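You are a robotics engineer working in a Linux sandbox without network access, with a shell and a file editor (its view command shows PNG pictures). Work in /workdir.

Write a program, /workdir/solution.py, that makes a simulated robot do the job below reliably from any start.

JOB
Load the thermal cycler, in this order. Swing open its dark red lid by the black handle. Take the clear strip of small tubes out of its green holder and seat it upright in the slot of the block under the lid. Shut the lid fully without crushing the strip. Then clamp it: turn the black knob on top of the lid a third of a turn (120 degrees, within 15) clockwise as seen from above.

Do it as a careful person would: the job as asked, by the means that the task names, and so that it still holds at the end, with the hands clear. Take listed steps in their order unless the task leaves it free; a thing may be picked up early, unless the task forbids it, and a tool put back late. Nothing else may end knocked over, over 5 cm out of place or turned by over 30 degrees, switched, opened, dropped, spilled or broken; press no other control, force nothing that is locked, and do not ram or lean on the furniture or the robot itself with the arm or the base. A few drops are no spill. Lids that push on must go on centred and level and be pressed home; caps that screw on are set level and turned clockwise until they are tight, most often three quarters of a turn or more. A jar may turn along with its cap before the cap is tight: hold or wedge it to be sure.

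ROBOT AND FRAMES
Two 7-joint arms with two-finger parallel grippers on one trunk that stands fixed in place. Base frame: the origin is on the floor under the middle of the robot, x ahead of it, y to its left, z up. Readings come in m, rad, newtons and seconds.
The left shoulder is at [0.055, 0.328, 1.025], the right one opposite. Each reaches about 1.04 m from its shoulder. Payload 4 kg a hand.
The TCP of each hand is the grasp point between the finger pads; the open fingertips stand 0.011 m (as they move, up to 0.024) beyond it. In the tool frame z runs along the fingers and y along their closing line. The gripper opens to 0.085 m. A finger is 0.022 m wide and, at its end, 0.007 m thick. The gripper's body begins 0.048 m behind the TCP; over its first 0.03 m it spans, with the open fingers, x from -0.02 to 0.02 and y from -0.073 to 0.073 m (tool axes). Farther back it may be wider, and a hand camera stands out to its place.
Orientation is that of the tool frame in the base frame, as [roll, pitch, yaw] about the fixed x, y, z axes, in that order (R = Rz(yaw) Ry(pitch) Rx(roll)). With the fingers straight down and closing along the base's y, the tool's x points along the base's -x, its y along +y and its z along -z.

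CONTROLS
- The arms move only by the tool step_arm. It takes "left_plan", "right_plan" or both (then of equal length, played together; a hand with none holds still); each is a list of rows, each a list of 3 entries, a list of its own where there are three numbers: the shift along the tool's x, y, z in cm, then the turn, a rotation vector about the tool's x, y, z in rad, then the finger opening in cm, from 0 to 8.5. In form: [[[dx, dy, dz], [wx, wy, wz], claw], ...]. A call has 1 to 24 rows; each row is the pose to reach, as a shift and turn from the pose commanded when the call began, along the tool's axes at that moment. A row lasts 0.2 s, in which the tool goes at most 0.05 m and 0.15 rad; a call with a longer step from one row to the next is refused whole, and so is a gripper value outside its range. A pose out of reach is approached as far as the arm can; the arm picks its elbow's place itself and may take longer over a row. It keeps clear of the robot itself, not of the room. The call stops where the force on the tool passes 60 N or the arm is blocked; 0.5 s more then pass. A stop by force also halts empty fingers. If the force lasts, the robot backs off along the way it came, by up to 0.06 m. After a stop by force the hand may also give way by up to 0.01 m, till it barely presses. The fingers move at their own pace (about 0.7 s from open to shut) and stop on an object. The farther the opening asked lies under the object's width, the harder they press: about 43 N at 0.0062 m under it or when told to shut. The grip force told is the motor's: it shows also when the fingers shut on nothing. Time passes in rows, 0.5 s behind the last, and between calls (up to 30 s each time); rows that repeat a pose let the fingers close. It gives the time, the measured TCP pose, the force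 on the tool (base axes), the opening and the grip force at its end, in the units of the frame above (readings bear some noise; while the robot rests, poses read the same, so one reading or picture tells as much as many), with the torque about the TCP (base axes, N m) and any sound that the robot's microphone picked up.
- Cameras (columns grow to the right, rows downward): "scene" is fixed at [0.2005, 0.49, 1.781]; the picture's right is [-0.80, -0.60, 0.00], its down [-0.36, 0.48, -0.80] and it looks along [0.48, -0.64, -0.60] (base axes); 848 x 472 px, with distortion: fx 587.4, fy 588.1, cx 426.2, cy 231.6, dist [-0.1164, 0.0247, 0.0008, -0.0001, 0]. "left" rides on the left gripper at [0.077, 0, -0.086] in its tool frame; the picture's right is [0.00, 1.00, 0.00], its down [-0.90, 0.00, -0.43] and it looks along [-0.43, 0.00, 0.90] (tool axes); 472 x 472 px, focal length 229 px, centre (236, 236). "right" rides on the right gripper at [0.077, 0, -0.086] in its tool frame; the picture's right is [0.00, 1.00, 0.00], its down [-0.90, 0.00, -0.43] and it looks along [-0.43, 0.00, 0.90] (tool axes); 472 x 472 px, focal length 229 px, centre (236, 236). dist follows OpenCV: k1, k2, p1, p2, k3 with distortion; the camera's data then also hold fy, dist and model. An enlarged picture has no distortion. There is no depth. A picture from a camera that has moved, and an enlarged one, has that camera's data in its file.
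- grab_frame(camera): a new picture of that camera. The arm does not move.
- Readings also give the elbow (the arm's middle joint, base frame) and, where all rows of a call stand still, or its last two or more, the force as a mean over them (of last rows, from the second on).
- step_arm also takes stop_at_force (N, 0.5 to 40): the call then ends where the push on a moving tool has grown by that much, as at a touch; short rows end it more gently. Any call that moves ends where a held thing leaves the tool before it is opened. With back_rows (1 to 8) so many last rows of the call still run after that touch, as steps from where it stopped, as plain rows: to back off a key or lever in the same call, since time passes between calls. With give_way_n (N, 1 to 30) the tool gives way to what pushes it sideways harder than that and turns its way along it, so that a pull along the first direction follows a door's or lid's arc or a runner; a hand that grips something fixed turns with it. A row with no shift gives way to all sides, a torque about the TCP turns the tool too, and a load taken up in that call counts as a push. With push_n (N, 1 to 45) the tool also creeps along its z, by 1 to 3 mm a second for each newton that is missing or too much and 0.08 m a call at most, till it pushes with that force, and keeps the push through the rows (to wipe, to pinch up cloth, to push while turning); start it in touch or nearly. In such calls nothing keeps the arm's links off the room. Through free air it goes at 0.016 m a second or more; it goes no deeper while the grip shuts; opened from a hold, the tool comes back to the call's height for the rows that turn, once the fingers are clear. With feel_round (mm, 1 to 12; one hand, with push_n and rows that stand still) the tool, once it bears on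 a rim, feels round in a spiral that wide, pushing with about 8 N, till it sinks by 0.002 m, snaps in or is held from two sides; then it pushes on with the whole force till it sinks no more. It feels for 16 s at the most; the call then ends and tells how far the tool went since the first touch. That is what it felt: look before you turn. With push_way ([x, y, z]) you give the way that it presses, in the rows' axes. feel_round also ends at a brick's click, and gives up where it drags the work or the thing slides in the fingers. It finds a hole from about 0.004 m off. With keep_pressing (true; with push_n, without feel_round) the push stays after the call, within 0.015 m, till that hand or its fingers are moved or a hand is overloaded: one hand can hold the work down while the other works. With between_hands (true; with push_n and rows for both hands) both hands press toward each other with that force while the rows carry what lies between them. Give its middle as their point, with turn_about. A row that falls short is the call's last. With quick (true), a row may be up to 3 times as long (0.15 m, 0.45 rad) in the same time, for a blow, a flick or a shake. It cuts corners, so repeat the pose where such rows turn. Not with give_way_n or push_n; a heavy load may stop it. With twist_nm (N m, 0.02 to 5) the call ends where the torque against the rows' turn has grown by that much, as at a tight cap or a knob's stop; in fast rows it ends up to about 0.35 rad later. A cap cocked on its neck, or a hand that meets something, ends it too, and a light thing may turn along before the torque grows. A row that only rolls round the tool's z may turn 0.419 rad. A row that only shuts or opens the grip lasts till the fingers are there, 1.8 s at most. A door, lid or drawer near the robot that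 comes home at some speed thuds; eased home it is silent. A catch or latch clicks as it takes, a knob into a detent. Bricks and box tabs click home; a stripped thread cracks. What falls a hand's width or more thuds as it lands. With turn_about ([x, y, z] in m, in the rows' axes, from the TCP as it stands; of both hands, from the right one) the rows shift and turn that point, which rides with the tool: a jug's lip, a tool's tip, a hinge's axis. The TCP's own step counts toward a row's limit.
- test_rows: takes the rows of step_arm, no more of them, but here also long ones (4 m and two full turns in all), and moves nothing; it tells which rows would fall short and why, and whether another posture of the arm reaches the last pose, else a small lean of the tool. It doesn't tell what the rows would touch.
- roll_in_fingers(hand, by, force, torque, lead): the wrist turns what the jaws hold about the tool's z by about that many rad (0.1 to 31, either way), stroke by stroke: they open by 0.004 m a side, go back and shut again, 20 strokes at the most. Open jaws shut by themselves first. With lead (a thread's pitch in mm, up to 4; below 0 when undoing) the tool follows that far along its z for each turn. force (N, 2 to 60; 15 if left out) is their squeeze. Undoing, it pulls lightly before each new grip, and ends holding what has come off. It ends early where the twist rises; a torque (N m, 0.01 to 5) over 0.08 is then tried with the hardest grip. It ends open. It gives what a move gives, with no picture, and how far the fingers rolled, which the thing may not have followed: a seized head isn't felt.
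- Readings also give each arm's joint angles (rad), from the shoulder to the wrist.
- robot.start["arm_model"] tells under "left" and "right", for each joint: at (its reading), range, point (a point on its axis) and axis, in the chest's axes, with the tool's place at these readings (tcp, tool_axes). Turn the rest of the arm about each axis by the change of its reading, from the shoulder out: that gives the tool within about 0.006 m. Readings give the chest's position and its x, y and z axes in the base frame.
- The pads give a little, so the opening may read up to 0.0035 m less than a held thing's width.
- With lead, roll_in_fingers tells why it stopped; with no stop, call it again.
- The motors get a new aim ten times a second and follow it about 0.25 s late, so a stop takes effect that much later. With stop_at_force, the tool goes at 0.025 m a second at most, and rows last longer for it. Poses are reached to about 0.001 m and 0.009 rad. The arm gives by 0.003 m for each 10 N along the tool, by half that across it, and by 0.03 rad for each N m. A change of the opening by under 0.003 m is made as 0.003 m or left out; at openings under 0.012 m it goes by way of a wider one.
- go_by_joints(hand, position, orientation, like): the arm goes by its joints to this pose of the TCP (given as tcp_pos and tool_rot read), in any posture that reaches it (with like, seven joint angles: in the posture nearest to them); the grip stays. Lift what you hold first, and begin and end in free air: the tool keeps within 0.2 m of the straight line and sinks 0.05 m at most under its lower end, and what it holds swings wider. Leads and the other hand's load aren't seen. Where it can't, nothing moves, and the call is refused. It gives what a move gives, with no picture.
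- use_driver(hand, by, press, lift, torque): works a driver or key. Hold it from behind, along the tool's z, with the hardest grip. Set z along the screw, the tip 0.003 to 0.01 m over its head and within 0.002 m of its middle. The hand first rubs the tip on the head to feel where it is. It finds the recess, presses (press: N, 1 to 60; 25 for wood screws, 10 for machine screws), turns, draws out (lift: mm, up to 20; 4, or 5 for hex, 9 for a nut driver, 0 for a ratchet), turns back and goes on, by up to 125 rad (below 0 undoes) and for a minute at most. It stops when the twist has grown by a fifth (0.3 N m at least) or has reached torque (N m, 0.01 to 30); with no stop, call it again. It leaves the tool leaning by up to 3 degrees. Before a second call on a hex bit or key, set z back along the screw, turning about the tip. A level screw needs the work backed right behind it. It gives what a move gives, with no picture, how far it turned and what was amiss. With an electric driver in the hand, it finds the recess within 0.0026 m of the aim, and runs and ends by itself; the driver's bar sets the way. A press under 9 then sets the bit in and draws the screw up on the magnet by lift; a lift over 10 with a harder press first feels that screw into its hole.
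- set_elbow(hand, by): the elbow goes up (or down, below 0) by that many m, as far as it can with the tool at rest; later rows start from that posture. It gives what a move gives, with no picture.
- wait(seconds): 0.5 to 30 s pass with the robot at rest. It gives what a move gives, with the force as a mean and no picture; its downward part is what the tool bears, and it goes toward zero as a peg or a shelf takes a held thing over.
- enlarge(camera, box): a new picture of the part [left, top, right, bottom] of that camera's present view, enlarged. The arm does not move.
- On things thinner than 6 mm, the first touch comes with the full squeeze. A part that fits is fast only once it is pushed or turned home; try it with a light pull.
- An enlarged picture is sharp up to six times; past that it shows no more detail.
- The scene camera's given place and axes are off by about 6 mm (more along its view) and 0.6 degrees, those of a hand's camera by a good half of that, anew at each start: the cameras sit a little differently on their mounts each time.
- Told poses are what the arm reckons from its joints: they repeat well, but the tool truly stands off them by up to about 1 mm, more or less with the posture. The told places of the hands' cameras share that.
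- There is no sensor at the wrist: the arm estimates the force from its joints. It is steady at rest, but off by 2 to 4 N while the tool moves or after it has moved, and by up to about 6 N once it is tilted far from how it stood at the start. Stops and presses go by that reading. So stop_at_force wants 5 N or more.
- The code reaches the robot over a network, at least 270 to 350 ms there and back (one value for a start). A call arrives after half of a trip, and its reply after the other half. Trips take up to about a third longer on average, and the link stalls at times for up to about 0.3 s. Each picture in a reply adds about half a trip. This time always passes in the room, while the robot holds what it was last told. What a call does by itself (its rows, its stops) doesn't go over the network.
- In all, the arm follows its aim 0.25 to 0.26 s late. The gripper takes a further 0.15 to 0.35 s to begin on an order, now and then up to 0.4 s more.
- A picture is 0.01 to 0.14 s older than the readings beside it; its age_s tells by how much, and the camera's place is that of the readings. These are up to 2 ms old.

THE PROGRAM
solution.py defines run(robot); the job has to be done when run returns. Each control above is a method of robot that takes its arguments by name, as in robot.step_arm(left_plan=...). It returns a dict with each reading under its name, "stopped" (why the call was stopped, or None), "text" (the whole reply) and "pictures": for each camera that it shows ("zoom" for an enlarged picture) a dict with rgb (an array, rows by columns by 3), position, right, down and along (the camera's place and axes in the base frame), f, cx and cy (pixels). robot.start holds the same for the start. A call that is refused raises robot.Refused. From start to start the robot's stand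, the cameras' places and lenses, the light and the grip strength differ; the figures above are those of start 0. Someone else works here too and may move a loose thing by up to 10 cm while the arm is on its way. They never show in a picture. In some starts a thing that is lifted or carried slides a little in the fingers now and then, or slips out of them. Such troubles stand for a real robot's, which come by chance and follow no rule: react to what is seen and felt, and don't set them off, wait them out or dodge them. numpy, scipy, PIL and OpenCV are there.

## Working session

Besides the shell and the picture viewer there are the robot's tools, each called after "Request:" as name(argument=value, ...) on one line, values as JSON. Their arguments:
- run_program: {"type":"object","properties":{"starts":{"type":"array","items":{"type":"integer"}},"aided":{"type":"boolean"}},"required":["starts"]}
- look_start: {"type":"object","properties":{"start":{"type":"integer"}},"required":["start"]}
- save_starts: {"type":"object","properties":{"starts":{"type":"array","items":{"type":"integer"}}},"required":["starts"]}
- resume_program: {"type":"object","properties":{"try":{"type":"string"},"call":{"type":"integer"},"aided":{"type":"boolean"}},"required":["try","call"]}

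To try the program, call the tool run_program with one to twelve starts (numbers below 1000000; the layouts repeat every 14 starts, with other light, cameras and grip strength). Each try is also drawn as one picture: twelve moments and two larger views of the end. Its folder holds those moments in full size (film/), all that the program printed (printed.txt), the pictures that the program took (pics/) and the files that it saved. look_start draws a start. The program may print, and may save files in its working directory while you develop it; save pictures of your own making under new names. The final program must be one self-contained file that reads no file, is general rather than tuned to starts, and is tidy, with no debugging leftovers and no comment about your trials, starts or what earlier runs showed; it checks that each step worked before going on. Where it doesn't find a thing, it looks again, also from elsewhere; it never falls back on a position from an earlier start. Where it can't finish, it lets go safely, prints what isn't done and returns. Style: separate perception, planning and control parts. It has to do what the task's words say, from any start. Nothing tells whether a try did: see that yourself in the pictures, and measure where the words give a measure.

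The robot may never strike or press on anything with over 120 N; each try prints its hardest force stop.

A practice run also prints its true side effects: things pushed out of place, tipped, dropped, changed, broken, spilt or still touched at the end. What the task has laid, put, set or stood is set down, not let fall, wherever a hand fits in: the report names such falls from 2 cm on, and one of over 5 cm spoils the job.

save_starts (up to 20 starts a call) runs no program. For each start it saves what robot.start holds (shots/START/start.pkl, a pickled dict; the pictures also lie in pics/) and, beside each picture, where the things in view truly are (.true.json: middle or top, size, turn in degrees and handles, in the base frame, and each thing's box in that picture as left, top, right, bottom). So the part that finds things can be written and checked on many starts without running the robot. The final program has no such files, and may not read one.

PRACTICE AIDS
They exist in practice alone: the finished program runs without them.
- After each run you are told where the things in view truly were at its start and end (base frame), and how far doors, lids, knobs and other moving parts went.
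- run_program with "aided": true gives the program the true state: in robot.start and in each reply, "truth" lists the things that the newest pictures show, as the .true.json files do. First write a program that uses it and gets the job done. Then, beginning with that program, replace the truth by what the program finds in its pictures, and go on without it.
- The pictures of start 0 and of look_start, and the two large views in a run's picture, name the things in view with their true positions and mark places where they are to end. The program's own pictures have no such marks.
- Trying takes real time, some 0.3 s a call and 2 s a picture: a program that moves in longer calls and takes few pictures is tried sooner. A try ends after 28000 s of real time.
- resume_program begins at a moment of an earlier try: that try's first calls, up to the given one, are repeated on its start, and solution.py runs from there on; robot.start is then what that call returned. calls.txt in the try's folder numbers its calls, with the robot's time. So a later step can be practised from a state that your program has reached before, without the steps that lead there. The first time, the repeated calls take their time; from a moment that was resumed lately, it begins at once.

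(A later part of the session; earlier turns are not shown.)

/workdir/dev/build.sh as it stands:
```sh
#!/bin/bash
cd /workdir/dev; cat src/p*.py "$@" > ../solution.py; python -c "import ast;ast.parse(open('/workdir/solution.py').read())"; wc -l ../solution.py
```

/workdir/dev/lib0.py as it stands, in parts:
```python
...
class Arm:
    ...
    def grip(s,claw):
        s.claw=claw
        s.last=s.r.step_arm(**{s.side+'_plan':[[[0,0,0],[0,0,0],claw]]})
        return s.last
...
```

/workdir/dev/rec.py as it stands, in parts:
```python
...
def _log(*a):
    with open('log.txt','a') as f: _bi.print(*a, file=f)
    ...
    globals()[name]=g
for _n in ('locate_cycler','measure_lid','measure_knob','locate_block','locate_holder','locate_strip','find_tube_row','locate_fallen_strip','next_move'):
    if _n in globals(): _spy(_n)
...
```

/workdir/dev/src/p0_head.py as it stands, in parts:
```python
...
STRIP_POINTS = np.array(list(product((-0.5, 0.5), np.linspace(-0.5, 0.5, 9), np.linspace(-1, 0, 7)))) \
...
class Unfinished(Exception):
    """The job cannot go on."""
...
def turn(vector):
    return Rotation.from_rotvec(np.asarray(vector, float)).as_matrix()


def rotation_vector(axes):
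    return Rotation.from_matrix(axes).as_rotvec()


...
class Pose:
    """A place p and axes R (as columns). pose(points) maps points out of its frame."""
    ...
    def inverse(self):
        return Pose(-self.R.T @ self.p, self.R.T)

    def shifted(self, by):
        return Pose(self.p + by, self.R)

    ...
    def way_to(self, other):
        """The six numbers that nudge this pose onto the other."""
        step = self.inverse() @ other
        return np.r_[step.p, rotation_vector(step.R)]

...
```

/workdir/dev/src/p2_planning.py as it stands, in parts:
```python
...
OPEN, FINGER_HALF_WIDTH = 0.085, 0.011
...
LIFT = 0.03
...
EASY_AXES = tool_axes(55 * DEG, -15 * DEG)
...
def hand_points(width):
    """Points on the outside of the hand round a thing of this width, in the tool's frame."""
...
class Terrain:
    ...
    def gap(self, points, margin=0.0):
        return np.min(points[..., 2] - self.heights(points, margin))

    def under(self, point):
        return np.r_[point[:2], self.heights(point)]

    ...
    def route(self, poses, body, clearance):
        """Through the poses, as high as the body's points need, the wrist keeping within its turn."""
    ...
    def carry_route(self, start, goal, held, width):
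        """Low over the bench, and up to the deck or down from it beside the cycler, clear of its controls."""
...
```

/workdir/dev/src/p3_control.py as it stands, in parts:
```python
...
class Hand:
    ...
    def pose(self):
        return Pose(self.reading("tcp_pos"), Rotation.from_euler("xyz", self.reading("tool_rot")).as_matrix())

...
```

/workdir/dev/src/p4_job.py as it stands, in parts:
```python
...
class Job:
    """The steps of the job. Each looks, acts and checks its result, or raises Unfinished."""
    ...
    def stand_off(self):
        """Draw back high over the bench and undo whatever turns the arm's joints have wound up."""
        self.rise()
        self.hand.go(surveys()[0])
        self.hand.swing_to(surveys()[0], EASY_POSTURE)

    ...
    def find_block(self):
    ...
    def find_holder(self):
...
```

Request:
run_program(starts=[31,35,36], aided=true)

```text
start 31: the program ran to its end; ended at 151 s after 77 calls; force stops 0; side effects: none; picture: runs/018_start31/film.png
truly, at the start (base frame, m): cycler lid middle [0.849, 0.09, 1.078], turned to -0.0 degrees (shut 0.0, open 95.0); reaction tube strip middle [0.56, -0.15, 0.929], turned -90.0 degrees; cycler clamp knob middle [0.85, 0.09, 1.108], turned to 0.0 degrees (shut 0.0, open 120.0); cuvette middle [0.59, 0.332, 0.939], turned -90.0 degrees; cuvette middle [0.59, 0.368, 0.939], turned -90.0 degrees; cuvette middle [0.59, 0.296, 0.939], turned -90.0 degrees; cuvette middle [0.59, 0.404, 0.939], turned -90.0 degrees; cuvette rack middle [0.59, 0.35, 0.921], turned -90.0 degrees; strip holder middle [0.56, -0.15, 0.917], turned -90.0 degrees; cycler cycles dial middle [0.643, 0.17, 0.981], turned to 0.0 degrees (shut 0.0, open 120.0); photometer power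 switch middle [0.646, 0.53, 0.97], turned to 7.0 degrees (shut -7.0, open 7.0); cycler start button middle [0.652, 0.095, 0.98], slid to -0.0 (shut 0.0, open 0.004); gel tank volts dial middle [0.72, -0.475, 0.985], turned to 0.0 degrees (shut 0.0, open 120.0); gel tank lid middle [0.745, -0.35, 0.976], turned to -0.0 degrees (shut 0.0, open 105.0); cycler stop button middle [0.652, 0.045, 0.98], slid to -0.0 (shut 0.0, open 0.004)
truly, at the end (base frame, m): cycler lid middle [0.849, 0.09, 1.078], turned to -0.0 degrees (shut 0.0, open 95.0); reaction tube strip middle [0.84, 0.09, 1.058], turned -90.0 degrees; cycler block top [0.84, 0.09, 1.043], turned -90.0 degrees; cycler clamp knob middle [0.85, 0.09, 1.108], turned to 119.7 degrees (shut 0.0, open 120.0); cycler start button middle [0.652, 0.095, 0.98], slid to -0.0 (shut 0.0, open 0.004); cycler stop button middle [0.652, 0.045, 0.98], slid to -0.0 (shut 0.0, open 0.004); cycler cycles dial middle [0.643, 0.17, 0.981], turned to 0.0 degrees (shut 0.0, open 120.0); cycler power switch middle [0.653, -0.008, 0.983], turned to 7.0 degrees (shut -7.0, open 7.0); thermal cycler middle [0.81, 0.09, 0.982], turned -90.0 degrees; cuvette middle [0.59, 0.296, 0.939], turned -90.0 degrees; cuvette middle [0.59, 0.332, 0.939], turned -90.0 degrees; strip holder middle [0.56, -0.15, 0.917], turned -90.0 degrees; cuvette middle [0.59, 0.368, 0.939], turned -90.0 degrees; cuvette rack middle [0.59, 0.35, 0.921], turned -90.0 degrees; glass beaker middle [0.85, -0.16, 0.965], turned -90.0 degrees; cuvette middle [0.59, 0.404, 0.939], turned -90.0 degrees
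truly, parts that move: cycler lid turns from 0 (shut) to 95 (open) degrees: -0 at the start, -0 to 78.5 on the way, -0 at the end; cycler clamp knob turns from 0 (shut) to 120 (open) degrees: 0 at the start, 0 to 119.7 on the way, 119.7 at the end; cycler cycles dial turns from 0 (shut) to 120 (open) degrees: 0 at the start, 0 to 0 on the way, 0 at the end; photometer power switch turns from -7 (shut) to 7 (open) degrees: 7 at the start, 7 to 7 on the way, 7 at the end; cycler start button slides from 0 (shut) to 4 (open) mm: -0 at the start, -0 to -0 on the way, -0 at the end; gel tank volts dial turns from 0 (shut) to 120 (open) degrees: 0 at the start, 0 to 0 on the way, 0 at the end; gel tank lid turns from 0 (shut) to 105 (open) degrees: -0 at the start, -0 to -0 on the way, -0 at the end; cycler stop button slides from 0 (shut) to 4 (open) mm: -0 at the start, -0 to -0 on the way, -0 at the end
The strip is seated, and the lid is shut and clamped.

start 35: the program ran to its end; ended at 151 s after 77 calls; force stops 0; side effects: none; picture: runs/018_start35/film.png
truly, at the start (base frame, m): cycler lid middle [0.899, 0.09, 1.078], turned to -0.0 degrees (shut 0.0, open 95.0); reaction tube strip middle [0.61, -0.15, 0.929], turned -90.0 degrees; cycler clamp knob middle [0.9, 0.09, 1.108], turned to 0.0 degrees (shut 0.0, open 120.0); cuvette middle [0.64, 0.332, 0.939], turned -90.0 degrees; cuvette middle [0.64, 0.368, 0.939], turned -90.0 degrees; cuvette middle [0.64, 0.296, 0.939], turned -90.0 degrees; cuvette middle [0.64, 0.404, 0.939], turned -90.0 degrees; cuvette rack middle [0.64, 0.35, 0.921], turned -90.0 degrees; strip holder middle [0.61, -0.15, 0.917], turned -90.0 degrees; cycler cycles dial middle [0.693, 0.17, 0.981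], turned to 0.0 degrees (shut 0.0, open 120.0); photometer power switch middle [0.696, 0.53, 0.97], turned to 7.0 degrees (shut -7.0, open 7.0); cycler start button middle [0.702, 0.095, 0.98], slid to -0.0 (shut 0.0, open 0.004); gel tank volts dial middle [0.77, -0.475, 0.985], turned to 0.0 degrees (shut 0.0, open 120.0); gel tank lid middle [0.795, -0.35, 0.976], turned to -0.0 degrees (shut 0.0, open 105.0)
truly, at the end (base frame, m): cycler lid middle [0.899, 0.09, 1.078], turned to -0.0 degrees (shut 0.0, open 95.0); reaction tube strip middle [0.89, 0.09, 1.058], turned -90.0 degrees; cycler block top [0.89, 0.09, 1.043], turned -90.0 degrees; cycler clamp knob middle [0.9, 0.09, 1.108], turned to 119.9 degrees (shut 0.0, open 120.0); cycler start button middle [0.702, 0.095, 0.98], slid to -0.0 (shut 0.0, open 0.004); cycler stop button middle [0.702, 0.045, 0.98], slid to -0.0 (shut 0.0, open 0.004); cycler cycles dial middle [0.693, 0.17, 0.981], turned to 0.0 degrees (shut 0.0, open 120.0); cycler power switch middle [0.703, -0.008, 0.983], turned to 7.0 degrees (shut -7.0, open 7.0); thermal cycler middle [0.86, 0.09, 0.982], turned -90.0 degrees; cuvette middle [0.64, 0.296, 0.939], turned -90.0 degrees; tip box lid middle [0.95, 0.3, 0.962], turned -82.0 degrees; cuvette rack middle [0.64, 0.35, 0.921], turned -90.0 degrees; strip holder middle [0.61, -0.15, 0.917], turned -90.0 degrees; glass beaker middle [0.9, -0.16, 0.965], turned -90.0 degrees
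truly, parts that move: cycler lid turns from 0 (shut) to 95 (open) degrees: -0 at the start, -0 to 77.7 on the way, -0 at the end; cycler clamp knob turns from 0 (shut) to 120 (open) degrees: 0 at the start, 0 to 119.9 on the way, 119.9 at the end; cycler cycles dial turns from 0 (shut) to 120 (open) degrees: 0 at the start, 0 to 0 on the way, 0 at the end; photometer power switch turns from -7 (shut) to 7 (open) degrees: 7 at the start, 7 to 7 on the way, 7 at the end; cycler start button slides from 0 (shut) to 4 (open) mm: -0 at the start, -0 to -0 on the way, -0 at the end; gel tank volts dial turns from 0 (shut) to 120 (open) degrees: 0 at the start, 0 to 0 on the way, 0 at the end; gel tank lid turns from 0 (shut) to 105 (open) degrees: -0 at the start, -0 to -0 on the way, -0 at the end; cycler stop button slides from 0 (shut) to 4 (open) mm: -0 at the start, -0 to -0 on the way, -0 at the end
The strip is seated, and the lid is shut and clamped.

start 36: the program ran to its end; ended at 153 s after 78 calls; force stops 0; side effects: none; picture: runs/018_start36/film.png
truly, at the start (base frame, m): cycler lid middle [0.899, 0.14, 1.078], turned to -0.0 degrees (shut 0.0, open 95.0); reaction tube strip middle [0.61, -0.1, 0.929], turned -90.0 degrees; cycler clamp knob middle [0.9, 0.14, 1.108], turned to 0.0 degrees (shut 0.0, open 120.0); cuvette middle [0.64, 0.346, 0.939], turned -90.0 degrees; cuvette middle [0.64, 0.382, 0.939], turned -90.0 degrees; cuvette middle [0.64, 0.418, 0.939], turned -90.0 degrees; cuvette rack middle [0.64, 0.4, 0.921], turned -90.0 degrees; cuvette middle [0.64, 0.454, 0.939], turned -90.0 degrees; cycler cycles dial middle [0.693, 0.22, 0.981], turned to 0.0 degrees (shut 0.0, open 120.0); strip holder middle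 [0.61, -0.1, 0.917], turned -90.0 degrees; cycler start button middle [0.702, 0.145, 0.98], slid to -0.0 (shut 0.0, open 0.004); gel tank volts dial middle [0.77, -0.425, 0.985], turned to 0.0 degrees (shut 0.0, open 120.0); cycler stop button middle [0.702, 0.095, 0.98], slid to -0.0 (shut 0.0, open 0.004); gel tank lid middle [0.795, -0.3, 0.976], turned to -0.0 degrees (shut 0.0, open 105.0)
truly, at the end (base frame, m): cycler lid middle [0.899, 0.14, 1.078], turned to -0.0 degrees (shut 0.0, open 95.0); reaction tube strip middle [0.89, 0.14, 1.058], turned -90.0 degrees; cycler block top [0.89, 0.14, 1.043], turned -90.0 degrees; cycler clamp knob middle [0.9, 0.14, 1.108], turned to 120.0 degrees (shut 0.0, open 120.0); cycler start button middle [0.702, 0.145, 0.98], slid to -0.0 (shut 0.0, open 0.004); cycler stop button middle [0.702, 0.095, 0.98], slid to -0.0 (shut 0.0, open 0.004); cycler cycles dial middle [0.693, 0.22, 0.981], turned to 0.0 degrees (shut 0.0, open 120.0); cycler power switch middle [0.703, 0.042, 0.983], turned to 7.0 degrees (shut -7.0, open 7.0); thermal cycler middle [0.86, 0.14, 0.982], turned -90.0 degrees; strip holder middle [0.61, -0.1, 0.917], turned -90.0 degrees; tip box lid middle [0.95, 0.35, 0.962], turned -82.0 degrees; glass beaker middle [0.9, -0.11, 0.965], turned -90.0 degrees; pipette tip box middle [0.95, 0.35, 0.936], turned -82.0 degrees; gel tray middle [0.64, -0.66, 0.925], turned -90.0 degrees
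truly, parts that move: cycler lid turns from 0 (shut) to 95 (open) degrees: -0 at the start, -0 to 76 on the way, -0 at the end; cycler clamp knob turns from 0 (shut) to 120 (open) degrees: 0 at the start, 0 to 120 on the way, 120 at the end; cycler cycles dial turns from 0 (shut) to 120 (open) degrees: 0 at the start, 0 to 0 on the way, 0 at the end; cycler start button slides from 0 (shut) to 4 (open) mm: -0 at the start, -0 to -0 on the way, -0 at the end; gel tank volts dial turns from 0 (shut) to 120 (open) degrees: 0 at the start, 0 to 0 on the way, 0 at the end; cycler stop button slides from 0 (shut) to 4 (open) mm: -0 at the start, -0 to -0 on the way, -0 at the end; gel tank lid turns from 0 (shut) to 105 (open) degrees: -0 at the start, -0 to -0 on the way, -0 at the end; cycler power switch turns from -7 (shut) to 7 (open) degrees: 7 at the start, 7 to 7 on the way, 7 at the end
The strip is seated, and the lid is shut and clamped.
```

```bash
cd /workdir/dev; cat > lq <<'E'
#!/bin/bash
# joints along a run
grep ' Q ' /workdir/runs/$1/log.txt | awk '{split($0,a," Q "); n=split($2,w,"/"); if ($2!=last) print $1,w[n],a[2]; last=$2}' | sed 's/  */ /g'
E
chmod +x lq; paste <(./lq 018_start31) <(./lq 018_start35 | cut -d' ' -f3-) <(./lq 018_start36| cut -d' ' -f3-) | column -t -s$'\t'; grep -c . ../runs/018_start31/log.txt; grep ' Q ' ../runs/018_start31/log.txt | head -7 | sed 's/.* Q //'
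```

```text
95
[-2.7 -0.2 -1.6  1.4 -0.3  1.8 -2. ]
[ 0.2 -0.  -0.5  1.5  0.6  0.9 -0.8]
[ 0.5  0.6 -0.4  1.   1.1  1.2 -1.2]
[-0.5  0.7 -1.3  1.2  0.7  0.7  0. ]
[-0.   0.4 -0.6  1.1  0.5  0.9 -1.7]
[ 0.2  0.5 -0.8  1.1  1.1  1.1  0.5]
[ 0.2  0.5 -0.8  2.1  2.1  1.1 -0.7]bash: column: command not found
```

```bash
cd /workdir/dev; paste -d' ' <(./lq 018_start31) <(./lq 018_start35 | cut -d' ' -f3-) <(./lq 018_start36| cut -d' ' -f3-) | cut -c1-150
```

```text
1 find_cycler [-2.7 -0.2 -1.6 1.4 -0.3 1.8 -2. ] [-2.8 -0.2 -1.6 1.4 -0.3 1.8 -2. ] [-2.7 -0.2 -1.6 1.4 -0.3 1.8 -2. ]
12 see_lid [ 0.2 0.5 -0.8 2.1 2.1 1.1 -0.7] [ 0.2 0.5 -0.6 1.9 2.1 1. -0.7] [ 0. 0.5 -0.7 2. 2.2 1. -0.8]
14 swing_lid [ 0.2 0.6 -0.7 1.9 2.2 1.1 -0.7] [ 0.2 0.6 -0.6 1.8 2.2 1. -0.7] [ 0. 0.6 -0.7 1.9 2.3 0.9 -0.7]
20 see_lid [ 0.2 0.6 -0.6 1.3 2.2 0.8 -0.3] [ 0.2 0.7 -0.5 1.1 2.1 0.7 -0.3] [ 0.1 0.7 -0.6 1.2 2.2 0.6 -0.4]
22 find_block [ 0. 0.6 -0.9 1.3 1.5 0.9 -1.4] [ 0.1 0.7 -0.8 1.2 1.4 0.8 -1.2] [-0.1 0.7 -0.9 1.3 1.5 0.8 -1.2]
26 see_holder_near [ 0.7 0.7 -0.9 1.5 1.6 1.5 -1.8] [ 0.7 0.7 -0.7 1.4 1.5 1.3 -1.8] [ 0.6 0.7 -0.9 1.4 1.6 1.4 -1.8]
29 travel [ 0.7 0.9 -0.8 1.5 1.8 1.4 -2. ] [ 0.7 0.9 -0.6 1.4 1.7 1.2 -2. ] [ 0.6 0.8 -0.8 1.6 1.8 1.2 -2.1]
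31 travel [ 0.7 0.9 -0.8 1.4 1.7 1.3 -2. ] [ 0.7 0.9 -0.7 1.4 1.7 1.2 -2. ] [ 0.6 0.9 -0.7 1.6 1.8 1.3 -2.1]
32 pick_up [ 0.7 0.9 -0.8 1.5 1.7 1.3 -2. ] [ 0.7 0.9 -0.6 1.4 1.8 1.2 -2.1] [ 0.6 0.9 -0.7 1.6 1.9 1.3 -2.2]
37 carry_to [ 0. 0.8 -0.9 1.1 1.6 0.9 -1.3] [ 0.1 0.9 -0.8 1. 1.6 0.8 -1.2] [-0. 0.9 -0.9 1.1 1.6 0.7 -1.2]
39 seat [ 0. 0.8 -0.9 1.1 1.6 0.9 -1.3] [ 0.1 0.9 -0.8 1. 1.6 0.8 -1.3] [-0. 0.9 -0.8 1.1 1.6 0.7 -1.3]
43 release [ 0. 0.9 -0.9 1.2 1.6 0.9 -1.3] [ 0.1 0.9 -0.7 1.1 1.7 0.7 -1.4] [-0. 0.9 -0.8 1.2 1.7 0.7 -1.4]
45 travel [ 0. 0.8 -0.9 1.1 1.6 0.9 -1.3] [ 0.1 0.9 -0.8 0.9 1.5 0.8 -1.1] [-0. 0.9 -0.9 1. 1.5 0.8 -1.1]
47 see_lid [ 0.2 0.6 -0.6 1.3 2.1 0.8 -0.3] [ 0.2 0.7 -0.5 1.1 2.1 0.7 -0.3] [ 0.1 0.7 -0.6 1.2 2.2 0.6 -0.4]
49 swing_lid [ 0.2 0.8 -0.6 1. 2.1 0.7 -0.2] [ 0.2 0.9 -0.5 0.8 2. 0.6 -0. ] [ 0.1 0.8 -0.5 0.9 2.1 0.5 -0.1]
56 see_lid [ 0.2 0.4 -0.7 2.1 2.1 1.1 -0.8] [ 0.2 0.5 -0.6 1.9 2.1 1. -0.7] [ 0.1 0.4 -0.7 2. 2.2 1. -0.8]
58 clamp_lid [ 0.2 0.3 -0.7 1.9 1.8 0.9 -0.5] [ 0.2 0.3 -0.6 1.8 1.9 0.9 -0.5] [ 0. 0.3 -0.7 1.9 2. 0.8 -0.5]
59 see_knob [ 0.1 0.7 -0.8 1.1 1.4 0.9 -1.2] [ 0.2 0.8 -0.7 0.9 1.3 0.8 -1. ] [ 0. 0.8 -0.8 1. 1.3 0.8 -1. ]
61 clamp_lid [ 0.3 0.8 -0.6 0.9 1.5 1.1 -1.3] [ 0.4 1. -0.5 0.6 1.4 1.1 -1.1] [ 0.2 0.9 -0.6 0.7 1.4 1. -1.2]
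67 see_knob [ 0.3 0.6 -0.3 1.1 1. 0.7 -1.1] [ 0.3 0.7 -0.3 0.9 0.9 0.7 -0.9] [ 0.2 0.7 -0.3 1. 0.9 0.6 -0.8]
69 clamp_lid [ 0.5 0.8 -0.2 0.9 1.1 0.9 -1.3] [ 0.5 0.9 -0.1 0.6 1. 0.9 -1.1] [ 0.4 0.8 -0.1 0.8 1. 0.8 -1.1]
75 see_knob [ 0.4 0.6 -0.2 1.1 0.9 0.6 -1. ] [ 0.4 0.7 -0.1 0.9 0.7 0.6 -0.8] [ 0.3 0.7 -0.1 1. 0.7 0.6 -0.7]
77 withdraw [ 0.5 0.3 -0.1 1.5 1. 0.7 -1.2] [ 0.6 0.4 0.1 1.4 0.9 0.6 -1.1] [ 0.5 0.3 0. 1.5 0.8 0.5 -1. ]
```

```bash
cd /workdir/dev; cat > e8.py <<'E'

def _rows(hand,poses):
    # thin to <=24 rows, unwrapped steps
    idx=np.unique(np.linspace(0,len(poses)-1,24).round().astype(int))
    return [[(100*w[:3]).tolist(),w[3:].tolist(),8.5] for w in (hand.pose.way_to(poses[i]) for i in idx)]
def _load(self):
    self.block=self.find_block(); self.holder=self.find_holder(); self.stand_off()
    T=self.terrain; rng=np.random.default_rng(1); n=0
    while n<_N:
        p=self.cycler([rng.uniform(-0.34,-0.08),rng.uniform(-0.34,-0.17),0]) if rng.random()<0.8 else self.cycler([rng.uniform(-0.12,-0.03),rng.uniform(-0.11,0.05),0])
        st=Pose(T.under(p),turn(rng.uniform(0,6.283)*Z)@turn(np.pi/2*Y))@Pose(0.015*Z); st=st.shifted(0.0035*Z)
        if abs(T.gap(st(STRIP_POINTS)))>0.001: continue
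        n+=1
        m=globals()['next_move'](st,T)
        if m is None: _log('EXP',n,'none',self.cycler.inverse()(p)*1000); continue
        held=m.grip.inverse()@st
        up=m.grip.shifted(LIFT*Z)
        a=T.route([self.hand.pose,up],hand_points(OPEN),0.02)+[m.grip,up]
        b=T.carry_route(up@held,m.goal.shifted(LIFT*Z),held,m.width)+[m.goal@held.inverse()]
        r=self.robot._r.test_rows(left_plan=_rows(self.hand,a+b))
        _log('EXP',n,self.cycler.inverse()(p)*1000,'w',m.width,'e%.1f'%m.effort,len(a),len(b),'rv',rotation_vector(EASY_AXES.T@m.grip.R),rotation_vector(EASY_AXES.T@b[-1].R),r['text'][:300].replace('\n',' '),list(r) if n==1 else '')
    raise Unfinished('dev end')
Job.load_strip=_load
_N=30
E
./build.sh rec.py e8.py
```

```text
1257 ../solution.py
```

Request:
run_program(starts=[35], aided=true)

```text
start 35: the program ran to its end; ended at 156 s after 58 calls; force stops 0; side effects: none; picture: runs/019_start35/film.png
truly, at the start (base frame, m): cycler lid middle [0.899, 0.09, 1.078], turned to -0.0 degrees (shut 0.0, open 95.0); reaction tube strip middle [0.61, -0.15, 0.929], turned -90.0 degrees; cycler clamp knob middle [0.9, 0.09, 1.108], turned to 0.0 degrees (shut 0.0, open 120.0); cuvette middle [0.64, 0.332, 0.939], turned -90.0 degrees; cuvette middle [0.64, 0.368, 0.939], turned -90.0 degrees; cuvette middle [0.64, 0.296, 0.939], turned -90.0 degrees; cuvette middle [0.64, 0.404, 0.939], turned -90.0 degrees; cuvette rack middle [0.64, 0.35, 0.921], turned -90.0 degrees; strip holder middle [0.61, -0.15, 0.917], turned -90.0 degrees; cycler cycles dial middle [0.693, 0.17, 0.981], turned to 0.0 degrees (shut 0.0, open 120.0); photometer power switch middle [0.696, 0.53, 0.97], turned to 7.0 degrees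 (shut -7.0, open 7.0); cycler start button middle [0.702, 0.095, 0.98], slid to -0.0 (shut 0.0, open 0.004); gel tank volts dial middle [0.77, -0.475, 0.985], turned to 0.0 degrees (shut 0.0, open 120.0); gel tank lid middle [0.795, -0.35, 0.976], turned to -0.0 degrees (shut 0.0, open 105.0)
truly, at the end (base frame, m): cycler lid middle [1.02, 0.09, 1.168], turned to 76.7 degrees (shut 0.0, open 95.0); reaction tube strip middle [0.61, -0.15, 0.929], turned -90.0 degrees; cycler block top [0.89, 0.09, 1.043], turned -90.0 degrees; cycler cycles dial middle [0.693, 0.17, 0.981], turned to 0.0 degrees (shut 0.0, open 120.0); cycler start button middle [0.702, 0.095, 0.98], slid to -0.0 (shut 0.0, open 0.004); cycler stop button middle [0.702, 0.045, 0.98], slid to -0.0 (shut 0.0, open 0.004); cycler power switch middle [0.703, -0.008, 0.983], turned to 7.0 degrees (shut -7.0, open 7.0); cuvette middle [0.64, 0.296, 0.939], turned -90.0 degrees; cuvette middle [0.64, 0.332, 0.939], turned -90.0 degrees
truly, parts that move: cycler lid turns from 0 (shut) to 95 (open) degrees: -0 at the start, -0 to 76.7 on the way, 76.7 at the end; cycler clamp knob turns from 0 (shut) to 120 (open) degrees: 0 at the start, 0 to 0 on the way, 0 at the end; cycler cycles dial turns from 0 (shut) to 120 (open) degrees: 0 at the start, 0 to 0 on the way, 0 at the end; photometer power switch turns from -7 (shut) to 7 (open) degrees: 7 at the start, 7 to 7 on the way, 7 at the end; cycler start button slides from 0 (shut) to 4 (open) mm: -0 at the start, -0 to -0 on the way, -0 at the end; gel tank volts dial turns from 0 (shut) to 120 (open) degrees: 0 at the start, 0 to 0 on the way, 0 at the end; gel tank lid turns from 0 (shut) to 105 (open) degrees: -0 at the start, -0 to -0 on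 the way, -0 at the end; cycler stop button slides from 0 (shut) to 4 (open) mm: -0 at the start, -0 to -0 on the way, -0 at the end
Stopped: dev end. Not done: seat the strip, shut the lid, turn the knob, clear the hand.
```

```bash
cd /workdir/dev; grep EXP ../runs/019_start35/log.txt | sed 's/  */ /g' | cut -c1-330
```

```text
EXP 1 [ -92.9 -315.5 0. ] w 0.076 e1.7 27 18 rv [-0. 0.4 0. ] [ 0.6 0.4 -0.5] every row is in reach ['stopped', 'text', 'every row is in reach', 'truth', 'pictures']
EXP 2 [-135. -288.5 0. ] w 0.076 e1.4 25 16 rv [-0. 0.3 0. ] [-0.7 0.3 0.7] every row is in reach 
EXP 3 [-235.2 -305.4 0. ] w 0.076 e1.9 26 45 rv [ 0. -0.8 -2. ] [ 0.2 0.3 -0.2] every row is in reach 
EXP 4 [ -87.8 -252.3 0. ] w 0.03 e1.5 25 16 rv [-0.4 0.3 0.4] [ 0.4 0.3 -0.4] every row is in reach 
EXP 5 [-138.1 -235.8 0. ] w 0.076 e1.3 25 15 rv [-0.2 0.3 0.2] [ 0.6 0.3 -0.6] every row is in reach 
EXP 6 [-202.6 -261.9 0. ] w 0.03 e1.2 23 18 rv [-0.6 0.2 0.7] [ 0.4 0.3 -0.4] every row is in reach 
EXP 7 [-118.3 -239.2 0. ] w 0.03 e1.5 24 15 rv [ 0.2 0.3 -0.2] [ 0.4 0.3 -0.4] every row is in reach 
EXP 8 [-74.1 -28.3 0. ] w 0.03 e1.2 18 31 rv [ 0.2 0.3 -0.2] [-0.2 0.3 0.2] every row is in reach 
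EXP 9 [-126.9 -223.8 0. ] w 0.03 e1.7 24 15 rv [ 0.4 0.4 -0.3] [-0.2 0.4 0.2] every row is in reach 
EXP 10 [-131.4 -307.5 0. ] w 0.03 e1.4 25 17 rv [-0.6 0.3 0.6] [ 0.4 0.3 -0.4] every row is in reach 
EXP 11 [-94.6 -75.6 0. ] w 0.03 e1.2 18 30 rv [-0.3 0.3 0.3] [-0.2 0.3 0.2] every row is in reach 
EXP 12 [-82. -15.7 0. ] w 0.076 e1.3 18 32 rv [ 0.3 0.3 -0.3] [ 0.6 0.3 -0.6] every row is in reach 
EXP 13 none [-101. -199.4 0. ]
EXP 14 [-276.2 -209.4 0. ] w 0.03 e1.0 21 11 rv [ 0. 0.1 -0. ] [ 0.3 0.1 -0.4] every row is in reach 
EXP 15 [-114.4 22.1 0. ] w 0.03 e1.1 16 35 rv [-0.2 0.2 0.2] [ 0.3 0.2 -0.4] every row is in reach 
EXP 16 [-175.4 -275.3 0. ] w 0.03 e1.3 24 15 rv [ 0.1 0.3 -0.1] [-0.2 0.3 0.2] every row is in reach 
EXP 17 none [-227.9 -192.6 0. ]
EXP 18 [-89.2 -23. 0. ] w 0.03 e1.1 17 33 rv [-0.1 0.3 0.1] [ 0.4 0.3 -0.4] every row is in reach 
EXP 19 [-98.1 -68.9 0. ] w 0.03 e1.5 18 35 rv [-0.6 0.3 0.6] [ 0.4 0.3 -0.4] every row is in reach 
EXP 20 [-141.6 -221.4 0. ] w 0.03 e1.8 24 14 rv [-0.3 -0. 0.4] [ 0.3 -0. -0.4] every row is in reach 
EXP 21 none [-121.7 -216.5 0. ]
EXP 22 [-244.4 -321.3 0. ] w 0.03 e1.2 25 16 rv [-0. 0.3 0. ] [ 0.4 0.3 -0.4] every row is in reach 
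EXP 23 [-101.4 -222.8 0. ] w 0.076 e1.5 24 17 rv [ 0.2 0.4 -0.2] [-0.8 0.4 0.7] every row is in reach 
EXP 24 [-213. -303.8 0. ] w 0.03 e1.1 24 14 rv [-0.3 0.2 0.4] [ 0.3 0.2 -0.4] every row is in reach 
EXP 25 [-135.9 -289.8 0. ] w 0.03 e1.9 25 17 rv [ 0.3 0.4 -0.3] [-0.2 0.4 0.2] every row is in reach 
EXP 26 [-119.8 -318.8 0. ] w 0.03 e1.7 26 18 rv [ 0.1 0.4 -0.1] [-0.2 0.4 0.2] every row is in reach 
EXP 27 [-238. -300.6 0. ] w 0.076 e1.2 25 19 rv [-0.5 0.2 0.5] [ 0.5 0.2 -0.6] every row is in reach 
EXP 28 [ -86.6 -233.7 0. ] w 0.03 e1.4 25 16 rv [-0.1 0.3 0.1] [-0.2 0.3 0.2] every row is in reach 
EXP 29 none [ -83.1 -211.1 0. ]
EXP 30 [-211.7 -174.8 0. ] w 0.03 e1.2 22 11 rv [ 0.3 0.2 -0.4] [ 0.3 0.2 -0.4] every row is in reach 
```

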